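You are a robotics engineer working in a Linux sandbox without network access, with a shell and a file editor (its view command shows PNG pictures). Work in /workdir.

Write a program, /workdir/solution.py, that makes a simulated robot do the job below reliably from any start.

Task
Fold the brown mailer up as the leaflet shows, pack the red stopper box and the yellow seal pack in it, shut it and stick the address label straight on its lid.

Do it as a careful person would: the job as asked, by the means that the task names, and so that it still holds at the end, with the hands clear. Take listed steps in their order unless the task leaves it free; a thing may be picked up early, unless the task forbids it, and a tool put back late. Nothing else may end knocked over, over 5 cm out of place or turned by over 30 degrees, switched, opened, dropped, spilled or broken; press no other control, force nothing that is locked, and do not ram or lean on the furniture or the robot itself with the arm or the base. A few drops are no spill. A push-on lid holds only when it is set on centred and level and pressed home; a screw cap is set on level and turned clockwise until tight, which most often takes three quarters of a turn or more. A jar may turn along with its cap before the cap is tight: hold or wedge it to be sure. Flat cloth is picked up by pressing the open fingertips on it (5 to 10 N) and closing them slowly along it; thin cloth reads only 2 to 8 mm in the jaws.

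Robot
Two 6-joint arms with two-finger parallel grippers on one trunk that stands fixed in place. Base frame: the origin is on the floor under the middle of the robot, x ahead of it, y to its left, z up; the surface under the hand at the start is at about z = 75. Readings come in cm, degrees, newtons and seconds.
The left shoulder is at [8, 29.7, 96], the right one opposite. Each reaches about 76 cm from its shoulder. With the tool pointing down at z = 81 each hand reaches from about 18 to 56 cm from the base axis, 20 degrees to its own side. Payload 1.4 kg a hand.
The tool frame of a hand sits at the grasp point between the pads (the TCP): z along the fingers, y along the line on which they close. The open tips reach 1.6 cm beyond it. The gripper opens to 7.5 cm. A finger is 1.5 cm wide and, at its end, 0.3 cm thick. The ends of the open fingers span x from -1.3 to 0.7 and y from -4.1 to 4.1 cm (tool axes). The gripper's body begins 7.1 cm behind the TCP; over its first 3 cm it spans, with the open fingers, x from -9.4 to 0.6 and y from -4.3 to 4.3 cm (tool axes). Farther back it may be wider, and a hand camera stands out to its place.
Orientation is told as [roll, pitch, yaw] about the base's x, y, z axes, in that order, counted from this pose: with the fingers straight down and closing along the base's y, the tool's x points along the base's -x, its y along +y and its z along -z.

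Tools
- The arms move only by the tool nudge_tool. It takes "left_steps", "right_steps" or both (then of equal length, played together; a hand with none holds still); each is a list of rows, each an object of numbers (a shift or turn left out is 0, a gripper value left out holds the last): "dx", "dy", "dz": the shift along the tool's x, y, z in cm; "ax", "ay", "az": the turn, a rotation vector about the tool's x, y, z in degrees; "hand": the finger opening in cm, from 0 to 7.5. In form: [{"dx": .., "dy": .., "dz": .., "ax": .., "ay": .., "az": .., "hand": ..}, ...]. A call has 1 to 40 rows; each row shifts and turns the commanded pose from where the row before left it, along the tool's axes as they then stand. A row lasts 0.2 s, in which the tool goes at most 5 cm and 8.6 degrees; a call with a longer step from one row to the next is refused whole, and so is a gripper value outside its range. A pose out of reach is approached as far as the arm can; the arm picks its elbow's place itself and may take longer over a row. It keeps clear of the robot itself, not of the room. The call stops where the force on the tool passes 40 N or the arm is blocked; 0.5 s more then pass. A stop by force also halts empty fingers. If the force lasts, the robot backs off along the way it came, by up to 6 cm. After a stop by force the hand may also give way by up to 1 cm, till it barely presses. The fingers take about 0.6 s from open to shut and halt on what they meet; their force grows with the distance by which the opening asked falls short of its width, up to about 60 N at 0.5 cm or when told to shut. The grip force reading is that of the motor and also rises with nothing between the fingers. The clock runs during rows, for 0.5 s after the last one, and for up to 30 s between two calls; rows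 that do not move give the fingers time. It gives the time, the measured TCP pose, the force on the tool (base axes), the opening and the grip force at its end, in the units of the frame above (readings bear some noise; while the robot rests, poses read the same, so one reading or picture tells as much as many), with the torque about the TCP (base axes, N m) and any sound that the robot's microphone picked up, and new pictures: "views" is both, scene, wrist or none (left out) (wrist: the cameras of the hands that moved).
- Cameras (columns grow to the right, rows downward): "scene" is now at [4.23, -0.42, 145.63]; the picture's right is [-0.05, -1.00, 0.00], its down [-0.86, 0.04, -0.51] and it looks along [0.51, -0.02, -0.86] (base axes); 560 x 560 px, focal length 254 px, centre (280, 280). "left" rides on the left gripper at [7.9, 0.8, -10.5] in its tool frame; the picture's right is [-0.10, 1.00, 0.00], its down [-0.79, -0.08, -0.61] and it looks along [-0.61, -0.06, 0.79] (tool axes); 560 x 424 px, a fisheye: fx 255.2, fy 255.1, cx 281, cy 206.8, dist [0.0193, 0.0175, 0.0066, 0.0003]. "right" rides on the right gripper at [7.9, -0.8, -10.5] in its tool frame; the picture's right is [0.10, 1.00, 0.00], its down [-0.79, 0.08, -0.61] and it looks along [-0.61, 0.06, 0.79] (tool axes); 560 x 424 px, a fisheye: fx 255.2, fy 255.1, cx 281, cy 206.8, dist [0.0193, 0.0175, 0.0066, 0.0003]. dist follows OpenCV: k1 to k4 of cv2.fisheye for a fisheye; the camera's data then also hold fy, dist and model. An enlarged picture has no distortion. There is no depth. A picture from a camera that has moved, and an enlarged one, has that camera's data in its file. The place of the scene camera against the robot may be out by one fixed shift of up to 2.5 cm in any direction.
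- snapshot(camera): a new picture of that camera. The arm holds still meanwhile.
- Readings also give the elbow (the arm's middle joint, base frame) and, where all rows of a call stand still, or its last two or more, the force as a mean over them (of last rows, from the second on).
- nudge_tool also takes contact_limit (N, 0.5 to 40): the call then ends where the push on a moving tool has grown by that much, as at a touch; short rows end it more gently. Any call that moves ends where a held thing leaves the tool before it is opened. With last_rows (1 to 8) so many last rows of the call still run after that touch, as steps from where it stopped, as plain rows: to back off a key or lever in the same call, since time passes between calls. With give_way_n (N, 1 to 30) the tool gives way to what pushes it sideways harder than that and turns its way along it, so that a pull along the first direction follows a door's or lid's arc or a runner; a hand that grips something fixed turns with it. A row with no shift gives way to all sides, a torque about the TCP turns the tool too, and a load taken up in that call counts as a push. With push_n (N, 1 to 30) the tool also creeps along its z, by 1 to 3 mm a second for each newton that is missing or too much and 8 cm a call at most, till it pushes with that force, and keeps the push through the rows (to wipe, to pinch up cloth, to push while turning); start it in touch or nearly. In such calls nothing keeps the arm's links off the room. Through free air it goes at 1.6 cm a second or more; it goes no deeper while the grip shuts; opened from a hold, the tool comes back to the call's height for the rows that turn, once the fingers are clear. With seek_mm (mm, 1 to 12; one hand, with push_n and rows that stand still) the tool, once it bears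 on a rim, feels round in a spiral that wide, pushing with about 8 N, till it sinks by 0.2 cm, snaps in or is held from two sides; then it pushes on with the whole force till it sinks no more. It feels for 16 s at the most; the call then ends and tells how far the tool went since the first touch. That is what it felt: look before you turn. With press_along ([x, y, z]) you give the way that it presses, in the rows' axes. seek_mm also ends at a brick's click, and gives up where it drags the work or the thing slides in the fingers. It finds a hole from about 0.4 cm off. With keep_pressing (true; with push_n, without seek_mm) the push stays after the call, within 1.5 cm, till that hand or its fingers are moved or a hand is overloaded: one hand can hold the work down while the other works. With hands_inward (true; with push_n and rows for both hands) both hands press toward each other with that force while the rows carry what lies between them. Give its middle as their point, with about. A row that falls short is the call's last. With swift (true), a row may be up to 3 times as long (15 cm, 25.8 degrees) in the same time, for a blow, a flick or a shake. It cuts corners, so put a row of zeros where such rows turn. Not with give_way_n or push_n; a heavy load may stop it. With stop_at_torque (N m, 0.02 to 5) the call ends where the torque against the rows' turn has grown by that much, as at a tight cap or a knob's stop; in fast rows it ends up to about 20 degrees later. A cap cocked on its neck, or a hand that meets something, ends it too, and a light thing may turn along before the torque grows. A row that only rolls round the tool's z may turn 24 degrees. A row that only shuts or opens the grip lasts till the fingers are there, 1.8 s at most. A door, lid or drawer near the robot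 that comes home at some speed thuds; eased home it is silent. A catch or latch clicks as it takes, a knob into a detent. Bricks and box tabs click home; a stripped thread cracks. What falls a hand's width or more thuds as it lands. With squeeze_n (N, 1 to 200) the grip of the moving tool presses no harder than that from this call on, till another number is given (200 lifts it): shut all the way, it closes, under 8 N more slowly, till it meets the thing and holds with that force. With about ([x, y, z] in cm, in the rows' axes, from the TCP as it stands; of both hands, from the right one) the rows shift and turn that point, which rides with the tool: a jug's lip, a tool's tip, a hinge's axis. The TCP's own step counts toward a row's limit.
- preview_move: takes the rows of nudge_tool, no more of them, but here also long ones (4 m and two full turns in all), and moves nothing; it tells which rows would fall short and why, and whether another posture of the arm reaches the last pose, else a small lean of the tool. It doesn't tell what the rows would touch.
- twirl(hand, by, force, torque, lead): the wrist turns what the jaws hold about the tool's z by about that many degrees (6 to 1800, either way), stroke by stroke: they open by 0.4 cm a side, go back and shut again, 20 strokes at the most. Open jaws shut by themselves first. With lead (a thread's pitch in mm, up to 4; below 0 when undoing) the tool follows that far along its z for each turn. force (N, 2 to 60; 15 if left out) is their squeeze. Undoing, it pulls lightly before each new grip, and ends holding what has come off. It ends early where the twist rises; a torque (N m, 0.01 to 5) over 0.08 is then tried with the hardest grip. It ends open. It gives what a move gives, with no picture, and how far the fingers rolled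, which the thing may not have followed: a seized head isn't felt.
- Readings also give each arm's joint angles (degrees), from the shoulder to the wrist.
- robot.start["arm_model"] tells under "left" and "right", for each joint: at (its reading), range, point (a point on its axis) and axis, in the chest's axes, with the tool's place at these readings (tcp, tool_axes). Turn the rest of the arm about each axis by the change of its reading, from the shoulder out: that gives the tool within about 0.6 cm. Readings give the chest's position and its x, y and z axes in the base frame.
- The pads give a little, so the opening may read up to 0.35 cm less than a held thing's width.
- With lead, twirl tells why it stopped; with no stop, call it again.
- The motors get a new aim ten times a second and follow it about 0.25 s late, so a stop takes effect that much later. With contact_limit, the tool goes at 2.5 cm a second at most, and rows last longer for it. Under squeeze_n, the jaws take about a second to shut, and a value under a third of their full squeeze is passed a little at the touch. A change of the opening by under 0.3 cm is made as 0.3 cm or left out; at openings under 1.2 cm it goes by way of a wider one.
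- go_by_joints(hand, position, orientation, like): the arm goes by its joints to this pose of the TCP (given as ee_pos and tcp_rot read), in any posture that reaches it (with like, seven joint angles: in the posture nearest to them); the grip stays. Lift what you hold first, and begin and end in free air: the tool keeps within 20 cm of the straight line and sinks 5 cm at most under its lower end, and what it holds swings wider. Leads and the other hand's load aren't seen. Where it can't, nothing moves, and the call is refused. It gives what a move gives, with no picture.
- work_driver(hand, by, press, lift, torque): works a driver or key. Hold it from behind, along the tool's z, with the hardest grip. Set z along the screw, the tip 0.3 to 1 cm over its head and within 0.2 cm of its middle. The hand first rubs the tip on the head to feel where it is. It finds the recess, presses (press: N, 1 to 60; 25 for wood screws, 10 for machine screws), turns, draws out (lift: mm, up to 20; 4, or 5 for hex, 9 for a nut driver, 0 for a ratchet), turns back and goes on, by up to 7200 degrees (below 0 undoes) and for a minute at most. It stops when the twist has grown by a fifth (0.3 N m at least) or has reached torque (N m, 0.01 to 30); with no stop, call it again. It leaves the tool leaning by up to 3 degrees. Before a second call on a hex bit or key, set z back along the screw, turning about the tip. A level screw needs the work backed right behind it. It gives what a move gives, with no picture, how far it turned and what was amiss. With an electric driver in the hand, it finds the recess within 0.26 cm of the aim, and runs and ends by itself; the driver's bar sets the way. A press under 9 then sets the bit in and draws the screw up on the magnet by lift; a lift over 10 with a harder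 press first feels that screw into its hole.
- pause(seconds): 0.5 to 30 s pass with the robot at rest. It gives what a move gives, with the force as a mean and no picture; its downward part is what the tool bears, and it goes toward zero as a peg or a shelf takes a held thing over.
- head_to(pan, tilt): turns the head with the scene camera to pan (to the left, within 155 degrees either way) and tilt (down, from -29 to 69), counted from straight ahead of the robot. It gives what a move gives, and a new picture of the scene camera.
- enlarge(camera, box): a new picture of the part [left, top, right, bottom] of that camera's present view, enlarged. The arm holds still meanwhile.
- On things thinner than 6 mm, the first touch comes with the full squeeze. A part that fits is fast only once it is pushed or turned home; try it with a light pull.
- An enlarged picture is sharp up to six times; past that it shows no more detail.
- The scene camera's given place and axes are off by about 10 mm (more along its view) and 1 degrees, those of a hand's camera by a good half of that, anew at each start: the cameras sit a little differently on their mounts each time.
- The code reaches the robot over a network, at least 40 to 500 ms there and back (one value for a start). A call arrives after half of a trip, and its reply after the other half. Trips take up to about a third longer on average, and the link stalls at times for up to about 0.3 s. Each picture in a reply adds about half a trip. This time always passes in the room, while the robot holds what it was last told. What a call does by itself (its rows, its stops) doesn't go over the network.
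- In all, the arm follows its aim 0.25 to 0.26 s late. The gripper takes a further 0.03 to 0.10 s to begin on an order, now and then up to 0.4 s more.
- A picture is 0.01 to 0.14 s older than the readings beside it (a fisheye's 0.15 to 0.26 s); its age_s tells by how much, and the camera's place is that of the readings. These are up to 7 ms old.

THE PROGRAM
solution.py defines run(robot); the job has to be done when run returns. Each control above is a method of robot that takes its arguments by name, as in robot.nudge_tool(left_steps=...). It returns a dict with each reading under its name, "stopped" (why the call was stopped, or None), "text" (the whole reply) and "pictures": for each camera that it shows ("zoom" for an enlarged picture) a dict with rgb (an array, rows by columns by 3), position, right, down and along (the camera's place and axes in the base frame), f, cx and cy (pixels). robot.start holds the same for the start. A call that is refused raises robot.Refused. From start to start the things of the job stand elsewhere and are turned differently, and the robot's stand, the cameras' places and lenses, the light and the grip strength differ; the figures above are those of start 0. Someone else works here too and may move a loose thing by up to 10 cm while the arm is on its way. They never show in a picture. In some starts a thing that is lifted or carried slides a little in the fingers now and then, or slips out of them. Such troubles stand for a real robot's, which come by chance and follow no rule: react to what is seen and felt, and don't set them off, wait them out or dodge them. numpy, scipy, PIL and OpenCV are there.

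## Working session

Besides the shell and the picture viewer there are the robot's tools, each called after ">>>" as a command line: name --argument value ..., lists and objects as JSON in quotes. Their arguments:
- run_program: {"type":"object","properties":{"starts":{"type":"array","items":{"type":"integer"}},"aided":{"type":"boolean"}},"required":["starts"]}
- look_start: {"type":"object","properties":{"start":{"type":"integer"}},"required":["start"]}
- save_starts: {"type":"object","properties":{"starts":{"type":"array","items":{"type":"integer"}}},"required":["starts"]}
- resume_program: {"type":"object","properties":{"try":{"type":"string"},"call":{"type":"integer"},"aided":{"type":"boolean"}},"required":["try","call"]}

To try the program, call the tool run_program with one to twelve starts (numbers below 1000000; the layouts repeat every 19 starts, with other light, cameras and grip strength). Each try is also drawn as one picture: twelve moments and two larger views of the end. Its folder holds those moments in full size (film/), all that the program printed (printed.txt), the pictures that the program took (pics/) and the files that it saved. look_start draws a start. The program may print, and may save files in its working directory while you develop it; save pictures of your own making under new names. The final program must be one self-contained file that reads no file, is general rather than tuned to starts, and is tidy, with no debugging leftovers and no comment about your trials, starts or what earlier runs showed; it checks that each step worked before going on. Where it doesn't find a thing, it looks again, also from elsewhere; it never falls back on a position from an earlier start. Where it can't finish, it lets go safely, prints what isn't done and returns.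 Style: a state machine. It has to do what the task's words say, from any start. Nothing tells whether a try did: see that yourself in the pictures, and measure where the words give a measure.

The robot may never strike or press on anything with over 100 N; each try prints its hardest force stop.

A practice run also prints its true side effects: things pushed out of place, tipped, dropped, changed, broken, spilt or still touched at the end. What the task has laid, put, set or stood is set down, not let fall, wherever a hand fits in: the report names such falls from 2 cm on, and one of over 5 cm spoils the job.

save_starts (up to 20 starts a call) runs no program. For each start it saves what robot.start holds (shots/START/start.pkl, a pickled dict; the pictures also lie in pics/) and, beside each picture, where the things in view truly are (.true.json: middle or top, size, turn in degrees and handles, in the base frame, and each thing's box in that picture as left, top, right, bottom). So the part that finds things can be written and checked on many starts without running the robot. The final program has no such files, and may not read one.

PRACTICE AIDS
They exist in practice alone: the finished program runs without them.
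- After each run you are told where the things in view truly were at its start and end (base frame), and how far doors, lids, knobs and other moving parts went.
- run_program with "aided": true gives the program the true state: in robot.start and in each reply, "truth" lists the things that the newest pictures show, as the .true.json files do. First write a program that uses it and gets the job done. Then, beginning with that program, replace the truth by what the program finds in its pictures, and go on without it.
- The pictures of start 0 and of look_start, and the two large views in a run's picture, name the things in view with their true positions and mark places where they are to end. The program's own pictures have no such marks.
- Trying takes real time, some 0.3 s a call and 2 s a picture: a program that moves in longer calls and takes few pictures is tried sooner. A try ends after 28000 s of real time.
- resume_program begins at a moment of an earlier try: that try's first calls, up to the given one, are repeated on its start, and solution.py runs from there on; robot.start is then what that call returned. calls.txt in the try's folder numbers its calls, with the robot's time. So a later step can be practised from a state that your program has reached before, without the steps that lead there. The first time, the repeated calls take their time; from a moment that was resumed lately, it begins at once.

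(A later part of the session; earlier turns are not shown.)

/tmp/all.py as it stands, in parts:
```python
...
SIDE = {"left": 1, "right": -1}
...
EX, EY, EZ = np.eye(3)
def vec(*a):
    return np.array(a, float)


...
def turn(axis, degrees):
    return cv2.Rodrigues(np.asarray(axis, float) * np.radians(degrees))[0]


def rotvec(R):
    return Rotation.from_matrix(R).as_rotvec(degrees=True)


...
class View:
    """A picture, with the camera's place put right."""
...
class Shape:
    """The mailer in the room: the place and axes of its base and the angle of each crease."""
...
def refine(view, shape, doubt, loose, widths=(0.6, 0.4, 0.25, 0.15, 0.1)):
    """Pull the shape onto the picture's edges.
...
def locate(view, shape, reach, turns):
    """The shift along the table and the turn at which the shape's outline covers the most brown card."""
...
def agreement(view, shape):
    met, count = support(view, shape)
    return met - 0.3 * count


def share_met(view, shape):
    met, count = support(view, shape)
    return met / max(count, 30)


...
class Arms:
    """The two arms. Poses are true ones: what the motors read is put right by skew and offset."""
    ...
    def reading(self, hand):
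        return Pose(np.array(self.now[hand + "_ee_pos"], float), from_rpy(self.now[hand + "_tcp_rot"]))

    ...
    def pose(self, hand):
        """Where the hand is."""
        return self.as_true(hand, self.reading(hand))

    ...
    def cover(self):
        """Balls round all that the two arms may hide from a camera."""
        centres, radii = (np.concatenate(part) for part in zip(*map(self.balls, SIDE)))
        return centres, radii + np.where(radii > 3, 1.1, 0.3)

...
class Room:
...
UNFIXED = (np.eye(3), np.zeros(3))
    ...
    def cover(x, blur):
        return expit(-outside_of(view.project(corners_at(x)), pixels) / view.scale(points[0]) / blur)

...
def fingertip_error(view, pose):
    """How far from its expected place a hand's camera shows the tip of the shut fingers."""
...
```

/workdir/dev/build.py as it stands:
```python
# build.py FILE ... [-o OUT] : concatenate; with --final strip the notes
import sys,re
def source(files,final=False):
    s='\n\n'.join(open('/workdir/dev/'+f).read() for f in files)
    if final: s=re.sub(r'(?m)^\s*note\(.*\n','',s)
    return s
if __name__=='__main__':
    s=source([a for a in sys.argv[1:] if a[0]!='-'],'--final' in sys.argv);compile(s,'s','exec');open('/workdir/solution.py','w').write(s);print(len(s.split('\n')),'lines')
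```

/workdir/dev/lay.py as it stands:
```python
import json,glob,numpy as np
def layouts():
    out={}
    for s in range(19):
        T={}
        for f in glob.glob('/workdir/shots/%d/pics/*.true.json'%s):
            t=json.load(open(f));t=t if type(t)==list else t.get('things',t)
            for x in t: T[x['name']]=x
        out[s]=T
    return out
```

```bash
cd /workdir/dev; cat > cal.py <<'E'
"""camera poses against the true blank for run 044 -> cal.pkl"""
import sys;ARG=sys.argv[1:];sys.argv=sys.argv[:1]
exec(open('/workdir/dev/rp.py').read().split("if __name__")[0])
from lay import layouts
LAY=layouts();OUT={}
for run in ARG:
    L=pickle.load(open('/workdir/runs/%s/log.pkl'%run,'rb'));k=int(run.split('start')[1])%19;m=LAY[k]['brown mailer']
    blank=Shape(vec(*m['centre'][:2],75),turn(EZ,m['yaw']+90),{})
    for c,(n,a,r) in enumerate(L):
        if n!='snapshot' or a['camera']=='scene': continue
        h=a['camera']
        class R_: start=r;Refused=Exception
        A=Arms(R_);pose=A.reading(h)
        view=View(r['pictures'][h],UNFIXED,A.cover())
        shapes=[blank,locate(view,blank,6,range(-9,10,3))[1]]
        shapes=[refine(view,s,(2,2,1,4,4,4),{},(1.5,1.2,1,.8,.6,.4,.25))[0] for s in shapes]
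        shapes=[refine(view,s,(2,2,2,4,4,4),{},(.25,.15,.1,.1,.07))[0] for s in shapes]
        shape=max(shapes,key=lambda s:agreement(view,s));T=blank.M@shape.M.T
        err=fingertip_error(view,pose)
        tcp=T@(pose.p-shape.origin)+blank.origin
        OUT.setdefault((run,h),[]).append(dict(c=c,pose=tuple(pose[:2]),T=T,tcp=tcp,err=err@pose.R,share=share_met(view,shape),q=r[h+'_joint angles'],cam=view.position))
    print(run,flush=True)
pickle.dump(OUT,open('/tmp/cal_%s.pkl'%ARG[0],'wb'))
E
(python cal.py 044_start384 044_start390 044_start381 & python cal.py 044_start391 044_start392; wait); cat > /tmp/a.py <<'E'
import sys;sys.argv=sys.argv[:1]
exec(open('/workdir/dev/rp.py').read().split("if __name__")[0])
np.set_printoptions(suppress=True,precision=1,linewidth=200,formatter={'float':lambda x:'%5.1f'%x})
D={**pickle.load(open('/tmp/cal_044_start384.pkl','rb')),**pickle.load(open('/tmp/cal_044_start391.pkl','rb'))}
pickle.dump(D,open('/workdir/dev/cal.pkl','wb'))
for h in SIDE:
    for d in D['044_start384',h]:
        p,R=d['pose'];print(h[0],d['c'],'%.2f'%d['share'],p,'z',R[:,2],'rot',rotvec(d['T']),'dp',d['tcp']+R@d['err']-p)
E
python /tmp/a.py
```

```text
044_start391
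044_start384
044_start390
044_start392
044_start381
l 5 0.71 [ 37.7   9.0  86.4] z [  0.3  -0.5  -0.8] rot [ -2.3  -6.5   0.6] dp [ -0.5  -0.7   1.2]
l 7 0.66 [ 33.2  12.0  86.7] z [  0.0  -0.0  -1.0] rot [ -2.5  -6.1   0.8] dp [ -0.2  -1.2   0.7]
l 9 0.63 [ 40.0  10.7  88.6] z [  0.0  -0.4  -0.9] rot [ -2.7  -5.3   0.7] dp [ -0.2  -0.7   0.9]
l 26 0.68 [ 34.2   6.4  83.6] z [  0.6  -0.3  -0.7] rot [ -5.2  -2.9   0.6] dp [ -1.1  -0.9   1.6]
l 28 0.72 [ 39.8   6.6  83.6] z [  0.6  -0.3  -0.7] rot [ -4.4  -4.0   0.0] dp [ -1.6  -1.0   1.7]
l 30 0.64 [ 38.9   8.9  84.7] z [ -0.0  -0.5  -0.8] rot [ -2.5  -6.1   0.2] dp [ -0.3  -0.7   0.6]
l 32 0.68 [ 46.9  14.5  89.8] z [ -0.1  -0.4  -0.9] rot [ -2.0  -5.9   1.0] dp [ -0.3  -0.8   0.4]
l 34 0.71 [ 43.1   6.9  84.8] z [  0.0  -0.4  -0.9] rot [ -2.7  -6.3   0.2] dp [ -0.3  -0.8   0.5]
l 36 0.65 [ 42.6  21.0  84.3] z [  0.2  -0.6  -0.8] rot [  0.6  -6.6   0.3] dp [ -0.5  -0.2   0.4]
l 38 0.69 [ 42.4  15.0  85.3] z [  0.4  -0.6  -0.7] rot [ -0.6  -6.0   0.3] dp [ -0.9  -0.5   1.5]
l 40 0.72 [ 44.3  12.1  84.8] z [  0.4   0.0  -0.9] rot [ -4.0  -6.2   0.8] dp [ -0.4  -1.4   1.0]
l 42 0.75 [ 50.1  13.8  84.8] z [  0.6   0.0  -0.8] rot [ -3.2  -5.8   0.2] dp [ -1.0  -1.2   1.3]
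l 44 0.78 [ 56.4  13.9  84.9] z [  0.4   0.0  -0.9] rot [ -2.2  -6.6   0.6] dp [ -0.8  -1.1   1.1]
l 46 0.71 [ 47.8   5.9  88.1] z [  0.3   0.2  -0.9] rot [ -3.9  -5.9   0.4] dp [ -0.6  -1.2   0.1]
l 48 0.75 [ 46.4  13.9  85.2] z [ -0.1   0.0  -1.0] rot [ -1.9  -7.2   0.6] dp [ -0.6  -1.0  -0.3]
l 50 0.74 [ 34.6  16.2  84.6] z [  0.0   0.0  -1.0] rot [ -2.5  -5.6   0.8] dp [ -0.7  -0.9  -0.1]
l 52 0.76 [ 36.3  16.0  84.9] z [ -0.1   0.0  -1.0] rot [ -1.5  -6.5   0.2] dp [  0.1  -1.2   0.7]
r 12 0.68 [ 37.6  -9.2  86.6] z [  0.3   0.5  -0.8] rot [ -0.4   4.6  -2.4] dp [  0.1  -0.7  -0.5]
r 14 0.77 [ 33.1 -11.9  87.0] z [  0.0   0.0  -1.0] rot [  0.1   4.1  -3.5] dp [  0.2  -1.0  -0.1]
r 16 0.68 [ 40.1 -10.6  88.7] z [  0.0   0.4  -0.9] rot [ -1.0   4.6  -3.1] dp [ -0.3  -1.0  -0.3]
r 55 0.63 [ 34.1   5.6  84.7] z [  0.7   0.4  -0.6] rot [ -3.1   3.3  -1.2] dp [  1.3  -1.7  -1.6]
r 57 0.53 [ 39.8   5.4  84.6] z [  0.7   0.4  -0.6] rot [ -2.9   3.7  -0.5] dp [  1.0  -1.6  -1.8]
r 59 0.59 [ 38.6   3.1  85.2] z [  0.1   0.6  -0.8] rot [ -2.5   4.1  -1.3] dp [  0.3  -1.7  -1.0]
r 61 0.66 [ 46.8  -2.7  91.1] z [  0.1   0.5  -0.9] rot [ -1.5   4.6  -2.8] dp [ -0.3  -1.0  -0.8]
r 63 0.70 [ 42.9   5.2  86.2] z [  0.2   0.4  -0.9] rot [ -2.0   4.5  -2.4] dp [  0.3  -1.5  -0.9]
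r 65 0.72 [ 42.5  -9.0  85.1] z [  0.3   0.6  -0.7] rot [  0.0   5.2  -1.9] dp [ -0.0  -0.5  -0.6]
r 67 0.68 [ 42.1  -3.2  86.1] z [  0.6   0.6  -0.6] rot [ -0.7   5.3  -1.2] dp [  0.3  -1.0  -1.5]
r 69 0.69 [ 44.2   0.0  86.0] z [  0.6   0.0  -0.8] rot [ -0.9   3.4  -2.4] dp [  0.3  -1.3  -1.2]
r 71 0.71 [ 49.9  -1.9  85.7] z [  0.8   0.0  -0.7] rot [ -0.7   3.9  -1.4] dp [  0.0  -1.1  -1.5]
r 73 0.71 [ 56.2  -2.0  86.0] z [  0.6   0.0  -0.8] rot [ -0.6   3.5  -2.2] dp [ -0.0  -1.0  -1.2]
r 75 0.75 [ 35.0  -4.2  85.9] z [  0.2   0.0  -1.0] rot [ -2.0   3.0  -3.0] dp [  0.4  -1.1  -0.7]
```

```bash
cd /workdir/dev; ls; wc -l fin/*.py; cat b.sh; cat fin/c_arms.py
```

```text
b.sh
blank.png
build.py
cal.pkl
cal.py
core.py
dry.py
e1.py
e2.py
e3.py
e4.py
exp0.py
f1.py
f2.py
f2_corner.py
f2_run31.py
f2_twohand.py
feas.py
fin
fin_040
fin_042
fitg.py
fitg2.py
fitk.py
flt.sh
fp.py
fuzz.py
geom.py
gfit.py
guard.py
ideal.py
it.py
lay.py
lg.sh
ls.sh
mc.sh
mcs.py
mk.py
mk1.py
mkset.py
mont.py
rd.py
rect.py
rep.py
rm.py
rooms.pkl
rooms19.pkl
rp.py
s1.py
s2.py
s3.py
sh.sh
sh2.sh
sim.py
t.sh
t3.py
t4.py
t_kin.py
tabs.py
top.py
vis.py
vt.py
vtest.py
wd.py
x1.py
x2.py
x3.py
x4.py
z_exp.py
   313 fin/a_core.py
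   235 fin/b_shape.py
   185 fin/c_arms.py
   283 fin/d_plan.py
   348 fin/e_eyes.py
   424 fin/f_moves.py
   786 fin/g_job.py
    35 fin/z_dev.py
    36 fin/z_run.py
  2645 total
#!/bin/bash
# b.sh [python statements that change _CFG]
cd /workdir/dev; python build.py fin/a_core.py fin/b_shape.py fin/c_arms.py fin/d_plan.py fin/e_eyes.py fin/f_moves.py fin/z_dev.py fin/g_job.py fin/z_run.py
[ -n "$1" ] && sed -i "s/^#CFG/_CFG.update($1)/" /workdir/solution.py; grep -n "^_CFG" /workdir/solution.py
def parking(hand):
    return Pose(vec(22, 40 * SIDE[hand], 100), DOWN, 0)


def rows_through(poses):
    """The rows of nudge_tool that lead from the first of the poses through the others."""
    rows = []
    for a, b in zip(poses, poses[1:]):
        row = dict(zip(("dx", "dy", "dz", "ax", "ay", "az"), np.r_[(b.p - a.p) @ a.R, rotvec(a.R.T @ b.R)].tolist()))
        rows.append(row if b.opening is None else {**row, "hand": float(b.opening)})
    return rows


def shortfalls(reply):
    """For each hand that the robot halted short of a row's end: the row, and the distance and angle missing."""
    found = {key.split()[0]: re.search(r"row (\d+).*?(?:short by ([\d.]+) cm and ([\d.]+)|$)", str(value))
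             for key, value in reply.items() if "out of reach" in key}
    return {hand: (int(match[1]) - 1, vec(match[2] or 0, match[3] or 0)) for hand, match in found.items() if match}


class Arms:
    """The two arms. Poses are true ones: what the motors read is put right by skew and offset."""

    def __init__(self, robot):
        self.robot, self.now, self.clicks, self.unsure = robot, dict(robot.start), 0, set()
        self.skew = {hand: np.zeros(6) for hand in SIDE}
        self.offset = {hand: np.zeros(3) for hand in SIDE}
        self.told = {hand: self.reading(hand) for hand in SIDE}

    def call(self, name, **arguments):
        try:
            reply = getattr(self.robot, name)(**arguments)
        except self.robot.Refused as refusal:
            raise Trouble(f"the robot refused a call: {refusal}") from refusal
        self.now.update(reply)
        self.clicks += "click" in str(reply.get("heard"))
        return reply

    def reading(self, hand):
        return Pose(np.array(self.now[hand + "_ee_pos"], float), from_rpy(self.now[hand + "_tcp_rot"]))

    def opening(self, hand):
        return self.now[hand + "_opening"]

    def as_true(self, hand, pose, sign=1):
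        twist = from_rotvec(sign * self.skew[hand] @ joint_axes(hand, pose))
        return Pose(pose.p + sign * self.offset[hand], twist @ pose.R, pose.opening)

    def as_read(self, hand, pose):
        return self.as_true(hand, pose, -1)

    def pose(self, hand):
        """Where the hand is."""
        return self.as_true(hand, self.reading(hand))

    def aim(self, hand):
        """Where the hand was last told to be."""
        return opened(self.as_true(hand, self.told[hand]), None)

    def point(self, hand, offset):
        """Where a point that rides with the tool is now."""
        pose = self.pose(hand)
        return pose.p + pose.R @ offset

    def balls(self, hand):
        return pose_balls(hand, opened(self.pose(hand), self.opening(hand)))

    def cover(self):
        """Balls round all that the two arms may hide from a camera."""
        centres, radii = (np.concatenate(part) for part in zip(*map(self.balls, SIDE)))
        return centres, radii + np.where(radii > 3, 1.1, 0.3)

    def spare(self, hand, pose):
        """How far the arm, with its hand at pose, is from its joints' limits and from the robot's body."""
        q, room = joints_for(hand, *self.as_read(hand, pose)[:2])
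        return room, own_room(*arm_balls(hand, q, 4), hand) if room > 0 else -np.inf

    def may_descend(self, hand, pose):
        """Ask the robot whether it would let the hand come down to a pose that is near its body."""
        way = [self.as_read(hand, shifted(pose, shift)) for shift in ((6, 0, 10), (0, 0, 4.5), (-0.5, 0, -0.5))]
        start, goal = (joints_for(hand, p, R)[0] for p, R, _ in (self.told[hand], way[0]))
        way = [self.told[hand]] + [Pose(*chain(hand, q)[2:]) for q in np.linspace(start, goal, 8)[1:-1]] + way
        return "fall short" not in self.call("preview_move", **{hand + "_steps": rows_through(way)})["text"]

    def divide(self, ways, speed, spin):
        """Cut the ways into rows. Gives for each row the number of the pose that it heads for, and where it ends."""
        legs, ends, last = [], [], self.told
        for leg, poses in enumerate(zip(*ways.values())):
            goals = dict(zip(ways, poses))
            count = max(1, int(np.ceil(np.max([apart(last[hand], goals[hand]) / (speed, spin) for hand in ways]))))
            legs += [leg] * count
            ends += [{hand: blend(last[hand], goals[hand], x, x) for hand in ways} for x in np.arange(1, count + 1) / count]
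            last = goals
        return legs, ends

    def play(self, ways, speed, spin, options, misses=0):
        length = max(map(len, ways.values()))
        ways = {hand: way + way[-1:] * (length - len(way)) for hand, way in ways.items()}
        legs, ends = self.divide(ways, speed, spin)
        while ends:
            stops = [dict(self.told)] + ends[:40]
            rows = {hand + "_steps": rows_through([stop[hand] for stop in stops]) for hand in ways}
            reply = self.call("nudge_tool", **rows, **options)
            if reply["stopped"]:
                # A stop makes both hands' measured poses their commanded ones.
                meant, self.told = self.told, {hand: self.reading(hand) for hand in SIDE}
                self.unsure.update(SIDE)
                row = re.search(r"row (\d+).*left the tool", reply["stopped"])
                if not row:
                    raise Trouble(reply["stopped"])
                leg = legs[np.clip(int(row[1]) - 1, 0, len(legs) - 1)]
                rest = {hand: ways[hand][leg:] if hand in ways else [opened(meant[hand], None)] for hand in SIDE}
                return self.play(rest, speed, spin, {}, misses)
            short = shortfalls(reply)
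            if short:
                row = min(row for row, _ in short.values())
                self.told.update(stops[row + 1])
                rest = {hand: way[legs[row]:] for hand, way in ways.items()}
                for hand, (_, missing) in short.items():
                    start, end = stops[row][hand], stops[row + 1][hand]
                    self.told[hand] = blend(start, end, *np.maximum(1 - missing / (apart(start, end) + 1e-6), 0))
                    self.unsure.add(hand)
                if misses > 4:
                    raise Trouble("the way was out of reach")
                rest.update({hand: self.cut_short(hand, rest[hand]) for hand in short})
                return self.play(rest, speed, spin, options, misses + 1)
            self.told.update(stops[-1])
            legs, ends = legs[40:], ends[40:]

    def cut_short(self, hand, way):
        """The rest of a way whose first pose the hand has fallen short of, if it got near enough."""
        missed = [np.allclose(pose.p, way[0].p) for pose in way]
        if (apart(self.told[hand], way[0]) > ((1.2, 8) if missed[-1] else (3.5, 15))).any():
            raise Trouble("a pose was out of reach")
        return [opened(self.told[hand], pose.opening) if skip else pose for pose, skip in zip(way, missed)]

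    def move(self, ways, speed=3.0):
        """Take each hand through its poses, in rows of at most speed (cm)."""
        ways = {hand: [self.as_read(hand, pose) for pose in way] for hand, way in ways.items()}
        self.play(ways, speed, min(7, 2 + 2.5 * speed), {})

    def go(self, hand, *way, speed=3.0):
        self.move({hand: way}, speed)

    def grip(self, hand, opening, squeeze=200):
        """Move the fingers only."""
        self.play({hand: [opened(self.told[hand], opening)]}, 1, 1, {"squeeze_n": squeeze})

    def anchor(self, hand):
        """After a stop, give the arm its pose anew in the base frame, so that it is known again."""
        if hand in self.unsure:
            pose = self.told[hand]
            rpy = Rotation.from_matrix(pose.R @ DOWN).as_euler("xyz", degrees=True)
            self.call("go_by_joints", hand=hand, position=pose.p.tolist(), orientation=rpy.tolist(),
                      like=list(self.now[hand + "_joint angles"]))
            note("anchored", hand, self.reading(hand).p - pose.p)
            self.unsure.discard(hand)

    def settle(self, hand, p, rounds=3):
        """Make up for the soft joints until the TCP stands at p. Gives by how much the aim lies off p."""
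        for _ in range(rounds):
            error = p - self.pose(hand).p
            size = np.linalg.norm(error)
            if size < 0.25:
                break
            self.go(hand, shifted(self.aim(hand), 0.9 * error * min(1, 3 / size)), speed=0.6)
        return self.aim(hand).p - p

    def way_to(self, hand, pose, points, want=3.0):
        """Poses that lead through free air to pose, clear of the points and of the other arm."""
        goal, room = joints_for(hand, pose.p, pose.R)
        if room < -6:
            raise Trouble(f"the {hand} hand cannot reach its place")
        start = joints_for(hand, *self.aim(hand)[:2])[0]
        opening = max(self.opening(hand) if pose.opening is None else pose.opening, 0)
        route, tight = Obstacles(hand, points, self.balls(OTHER[hand])).route(start, goal, opening, want)
        note("route", hand, len(route), round(tight, 1)) if tight > 0.3 or len(route) > 2 else 0
        way = []
        for a, b in zip(route, route[1:]):
            for count in itertools.count(max(1, int(np.abs(b - a).max() / 6))):
                leg = [Pose(*chain(hand, q)[2:], pose.opening) for q in np.linspace(a, b, count + 1)]
                if all((apart(m, n) < (2.95, 6.8)).all() for m, n in zip(leg, leg[1:])):
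                    break
            way += leg[1:]
        return way[:-1] + [pose]
```

```bash
cd /workdir/dev; cat fin/a_core.py
```

```text
"""Fold the mailer, pack it, shut it and label it."""
import functools
import itertools
import re
from collections import Counter, namedtuple

import cv2
import numpy as np
from scipy import ndimage
from scipy.optimize import least_squares
from scipy.spatial import cKDTree
from scipy.spatial.distance import cdist
from scipy.spatial.transform import Rotation
from scipy.special import expit


class Trouble(Exception):
    """A step did not go as it should."""


Pose = namedtuple("Pose", "p R opening", defaults=(None,))

SIDE = {"left": 1, "right": -1}
OTHER = {"left": "right", "right": "left"}
DOWN = np.diag([-1.0, 1.0, -1.0])
EX, EY, EZ = np.eye(3)


def vec(*a):
    return np.array(a, float)


def unit(v):
    return np.asarray(v, float) / np.linalg.norm(v)


def turn(axis, degrees):
    return cv2.Rodrigues(np.asarray(axis, float) * np.radians(degrees))[0]


def rotvec(R):
    return Rotation.from_matrix(R).as_rotvec(degrees=True)


def from_rotvec(v):
    return Rotation.from_rotvec(v, degrees=True).as_matrix()


def from_rpy(rpy):
    return Rotation.from_euler("xyz", rpy, degrees=True).as_matrix() @ DOWN


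def heading(v):
    return np.degrees(np.arctan2(v[1], v[0]))


def wrap(a):
    return (a + 180.0) % 360.0 - 180.0


def axes(z, x):
    """Tool axes with the fingers along z and the tool's x as near to x as can be."""
    z = unit(z)
    x = unit(np.asarray(x, float) - z * np.dot(x, z))
    return np.column_stack([x, np.cross(z, x), z])


JOINT_LOW = vec(-148, -88, 2, -88, 2, -118)
JOINT_HIGH = vec(76, 118, 175, 88, 178, 118)  # the trunk stops the first joint long before its limit


def joints_for(hand, p, R):
    """Joint angles that put the TCP at p with axes R, and the least room (degrees) to a limit."""
    s = SIDE[hand]
    w = p - 16.63 * R[:, 2] - 4.4 * R[:, 0] - vec(6, 30 * s, 96)
    az = np.arctan2(w[1], w[0])
    radial, lateral = vec(np.cos(az), np.sin(az), 0), vec(-np.sin(az), np.cos(az), 0)
    z = R[:, 2]
    q6 = np.arccos(np.clip(-s * z @ lateral, -1, 1))
    pitch = np.arctan2(z @ radial, z[2]) % (2 * np.pi)
    x0 = radial * np.cos(pitch) - EZ * np.sin(pitch)
    q7 = s * np.arctan2(-np.cross(x0, R[:, 0]) @ z, x0 @ R[:, 0])
    r, h = w @ radial - 2 - 7.4 * np.sin(pitch), w[2] - 7.4 * np.cos(pitch)
    upper, fore, bend = 26.4, np.hypot(24.5, 6), np.arctan2(6, 24.5)
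    d = np.hypot(r, h)
    c = (d * d - upper ** 2 - fore ** 2) / (2 * upper * fore)
    elbow = np.arccos(np.clip(c, -1, 1))
    q2 = np.arctan2(r, h) - np.arctan2(fore * np.sin(elbow), upper + fore * np.cos(elbow))
    q4 = elbow + bend
    q = np.degrees([-s * az, q2, q4, pitch - q2 - q4, q6, q7])
    room = min((q - JOINT_LOW).min(), (JOINT_HIGH - q).min(), (upper + fore - d) * 10)
    return q, room


def chain(hand, q):
    """Points on and axes of the six joints, and the TCP's place and axes."""
    s = SIDE[hand]
    steps = (vec(6, 30 * s, 96), vec(2, 0, 0), vec(0, 0, 26.4), vec(-6, 0, 24.5), vec(0, 0, 7.4), vec(0, 0, 0))
    hinges = (-s * EZ, EY, EY, EY, -s * EX, EY)
    p, R, points, dirs = np.zeros(3), np.eye(3), [], []
    for step, hinge, angle in zip(steps, hinges, q):
        p = p + R @ step
        points.append(p)
        dirs.append(R @ hinge)
        R = R @ turn(hinge, angle)
    return np.array(points), np.array(dirs), p + R @ vec(4.4, -16.63 * s, 0), R @ axes(-s * EY, EX)


def joint_axes(hand, pose):
    return chain(hand, joints_for(hand, pose.p, pose.R)[0])[1]


STIFFNESS = vec(80, 80, 80, 10, 10, 10)


def pushing(hand, pose, force, point):
    """The pose to ask for, so that the soft arm stands at pose and pushes with force at point."""
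    q, _ = joints_for(hand, pose.p, pose.R)
    points, dirs, p0, R0 = chain(hand, q)
    torque = np.cross(dirs, (point - points) / 100) @ force
    _, _, p1, R1 = chain(hand, q + np.degrees(torque / STIFFNESS))
    return Pose(pose.p + p1 - p0, R1 @ R0.T @ pose.R, pose.opening)


def swung(pose, centre, T):
    return Pose(centre + T @ (pose.p - centre), T @ pose.R, pose.opening)


def shifted(pose, shift):
    return pose._replace(p=pose.p + shift)


def opened(pose, opening):
    return pose._replace(opening=opening)


def backed(pose, distance):
    return shifted(pose, -distance * pose.R[:, 2])


def apart(a, b):
    """The distance and the angle between two poses."""
    return vec(np.linalg.norm(b.p - a.p), np.linalg.norm(rotvec(a.R.T @ b.R)))


def blend(a, b, shift_share, turn_share):
    return Pose(a.p + shift_share * (b.p - a.p), a.R @ from_rotvec(turn_share * rotvec(a.R.T @ b.R)), b.opening)


TABLE = 75.0
DECK = (13.5, 84.0)
CARD = 0.25
TIP = vec(0, 0, 1.6)


def rectangle(u0, u1, v0, v1):
    return [(u0, v0), (u1, v0), (u1, v1), (u0, v1)]


def cut_out():
    """The blank's panels: parent, a point on the crease, its axis and the outline (u to the lid, v to the left)."""
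    tuck = [(25.24, 8.25), (29.6, 8.25), (31.15, 7.6), (31.8, 6.05)]
    ear = [(6.45, 9.48), (6.45, 14.75), (6.8, 15.1), (11.4, 15.1), (12.8, 12.65), (13, 9.48)]
    wing = [(13.5, 8.7), (14.1, 10.7), (15.3, 12.2), (16.9, 13.7), (18.6, 14.85), (22.4, 14.85), (24.55, 8.7)]
    panels = {
        "base": (None, (0, 0), EX, rectangle(-6.15, 6.15, -9.83, 9.83)),
        "front wall": ("base", (-6.15, 0), EY, rectangle(-13.15, -6.15, -9.48, 9.48)),
        "back wall": ("base", (6.15, 0), -EY, rectangle(6.15, 13.23, -9.48, 9.48)),
        "lid": ("back wall", (13.23, 0), -EY, rectangle(13.23, 25.24, -8.7, 8.7)),
        "tuck flap": ("lid", (25.24, 0), -EY, tuck + [(u, -v) for u, v in tuck[::-1]]),
    }
    for hand, s in SIDE.items():
        for name, parent, v0, outline in (
                ("front ear", "front wall", 9.48, [(-u, v) for u, v in ear]),
                ("back ear", "back wall", 9.48, ear),
                ("lid wing", "lid", 8.7, wing),
                ("outer wall", "base", 9.83, rectangle(-6.27, 6.27, 9.83, 16.92)),
                ("wall top", hand + " outer wall", 16.92, rectangle(-5.85, 5.85, 16.92, 17.6)),
                ("inner wall", hand + " wall top", 17.6, [(-5.85, 17.6), (5.85, 17.6), (5.55, 24.35), (-5.55, 24.35)])):
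            panels[f"{hand} {name}"] = (parent, (0, s * v0), s * EX, [(u, s * v) for u, v in outline])
    return {name: (parent, vec(*point, 0), axis, np.c_[outline, np.zeros(len(outline))])
            for name, (parent, point, axis, outline) in panels.items()}


PANELS = cut_out()


def fill(outline, step=1.2):
    """Points all over a flat outline."""
    low, high = outline.min(0), outline.max(0)
    grid = [(u, v, 0) for u in np.arange(low[0], high[0], step) for v in np.arange(low[1], high[1], step)]
    shape = outline[:, :2].astype(np.float32)
    inside = [p for p in grid if cv2.pointPolygonTest(shape, (float(p[0]), float(p[1])), False) > 0]
    rim = [np.linspace(a, b, int(np.linalg.norm(b - a) / step) + 2) for a, b in zip(outline, np.roll(outline, -1, 0))]
    return np.vstack([np.reshape(inside, (-1, 3))] + rim)


FILLED = {name: fill(panel[3]) for name, panel in PANELS.items()}


def placements(origin, M, angles):
    """For each panel, the turn and shift that take it from the flat blank into the room."""
    placed = {"base": (M, origin + M[:, 2] * CARD / 2)}
    for name, (parent, point, axis, _) in list(PANELS.items())[1:]:
        R, t = placed[parent]
        bend = turn(axis, angles.get(name, 0))
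        placed[name] = (R @ bend, t + R @ (point - bend @ point))
    return placed


def block_points(centre, yaw, size):
    """Points on the top and the sides of a block that stands on the table."""
    a, b, height = size
    top = fill(np.c_[rectangle(-a / 2, a / 2, -b / 2, b / 2), np.zeros(4)], 1.5)
    rim = top[(np.abs(top[:, 0]) > a / 2 - 0.01) | (np.abs(top[:, 1]) > b / 2 - 0.01)]
    points = np.vstack([top + EZ * height] + [rim + EZ * z for z in np.arange(1, height - 0.5, 1.5)])
    return points @ turn(EZ, yaw).T + vec(*centre[:2], TABLE)


@functools.lru_cache(maxsize=None)
def hand_balls(opening):
    """Balls (x, y, z, radius in tool axes) that cover the fingers, the body and the camera."""
    balls = []
    for s in (1, -1):
        for z, thick in ((1.2, 0.3), (0, 0.6), (-1.5, 0.9), (-3.2, 1.6), (-5, 2.4), (-7, 2.8)):
            radius = max(0.5, thick / 2)
            for x in np.linspace(0.6 - radius, z - 2.2 + radius, int((2.8 - z) / (1.6 * radius)) + 1):
                balls.append((x, s * (opening + thick) / 2, z, radius))
    balls += [(x, y, -9, 1.9) for x in np.linspace(-7.8, -1, 4) for y in (-2.8, 0, 2.8)]
    balls += [(-4.4, 0, z, 3.3) for z in (-12, -15)]
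    balls += [(2, 0, -11, 1), (4, 0, -11, 1), (6, 0, -11, 1), (8.8, 0, -11.6, 2.6)]
    return np.array(balls)


def arm_balls(hand, q, opening):
    """Centres and radii of balls that cover the hand, the wrist and the arm, in this order."""
    points, _, p, R = chain(hand, q)
    balls = hand_balls(round(opening, 1))
    links = [np.linspace(points[5], points[3], 3), np.linspace(points[3], points[2], 7)[1:],
             np.linspace(points[2], points[1], 7)[1:]]
    centres = np.vstack([p + balls[:, :3] @ R.T] + links)
    return centres, np.r_[balls[:, 3], [3.8] * 3, [3.7] * 12]


def pose_balls(hand, pose):
    return arm_balls(hand, joints_for(hand, pose.p, pose.R)[0], pose.opening or 0)


def gap(a, b):
    """The least distance between two sets of balls."""
    return (cdist(a[0], b[0]) - a[1][:, None] - b[1]).min()


def own_room(centres, radii, hand):
    """How far an arm's balls keep from the robot's deck, its shoulder and its own upper arm."""
    moving, size = centres[:-6], radii[:-6]
    dx, dz = moving[:, 0] - DECK[0], moving[:, 2] - DECK[1]
    deck = np.hypot(np.maximum(dx, 0), np.maximum(dz, 0)) + np.minimum(np.maximum(dx, dz), 0) - size
    fixed = np.vstack([centres[-6:], vec(6, 30 * SIDE[hand], 88)])
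    arm = cdist(moving[:-6], fixed).min(1) - size[:-6] - 3.7
    return min(deck.min() - 2.5, arm.min() - 1)


class Obstacles:
    """What one arm has to keep clear of."""

    def __init__(self, hand, points, other_arm):
        self.hand, self.tree, self.other_arm = hand, cKDTree(points), other_arm

    def room(self, q, opening):
        centres, radii = arm_balls(self.hand, q, opening)
        things = (self.tree.query(centres, distance_upper_bound=12)[0] - radii).min()
        table = (centres[:, 2] - radii).min() - TABLE
        arms = gap((centres, radii), self.other_arm) - 1.5
        return min(things, table, arms, own_room(centres, radii, self.hand), 8)

    def route(self, start, goal, opening, want=3.0):
        """Joint angles to pass on the way from start to goal, and by how much the route is too tight."""
        ends = [(q, chain(self.hand, q), self.room(q, opening)) for q in (start, goal)]

        def pinch(a, b, give_up):
            worst = 0
            steps = np.linspace(a, b, int(np.abs(b - a).max() / 4) + 3)
            for q in steps[np.argsort(np.abs(np.linspace(-1, 1, len(steps))))]:
                need = min([want] + [room - 0.3 + np.abs(q - end).max() / 12 for end, _, room in ends])
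                worst = max(worst, need - self.room(q, opening))
                if worst >= give_up:
                    break
            return worst

        best, least = [start, goal], pinch(start, goal, np.inf)
        chance = np.random.default_rng(0)
        for attempt in range(150):
            if least <= 0:
                break
            spread = 4 + attempt / 8
            vias = []
            for _, (_, _, p, R), _ in ends:
                shift = chance.normal(0, spread / 2, 3) + vec(0, SIDE[self.hand] * 0.4, 0.7) * spread
                q, room = joints_for(self.hand, p + shift - R[:, 2] * chance.uniform(0, spread), R)
                if room > 6 and chance.random() < 0.75:
                    vias.append(q)
            if len(vias) < 2 and attempt % 2:
                middle = np.mean([start, goal], 0) + chance.normal(0, 2 * spread, 6)
                vias = [np.clip(middle, JOINT_LOW + (8, 8, 40, 8, 8, 8), JOINT_HIGH - 8)]
            route, worst = [start] + vias + [goal], 0
            for a, b in zip(route, route[1:]):
                worst = max(worst, pinch(a, b, least))
                if worst >= least:
                    break
            else:
                best, least = route, worst
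        return best, least
```

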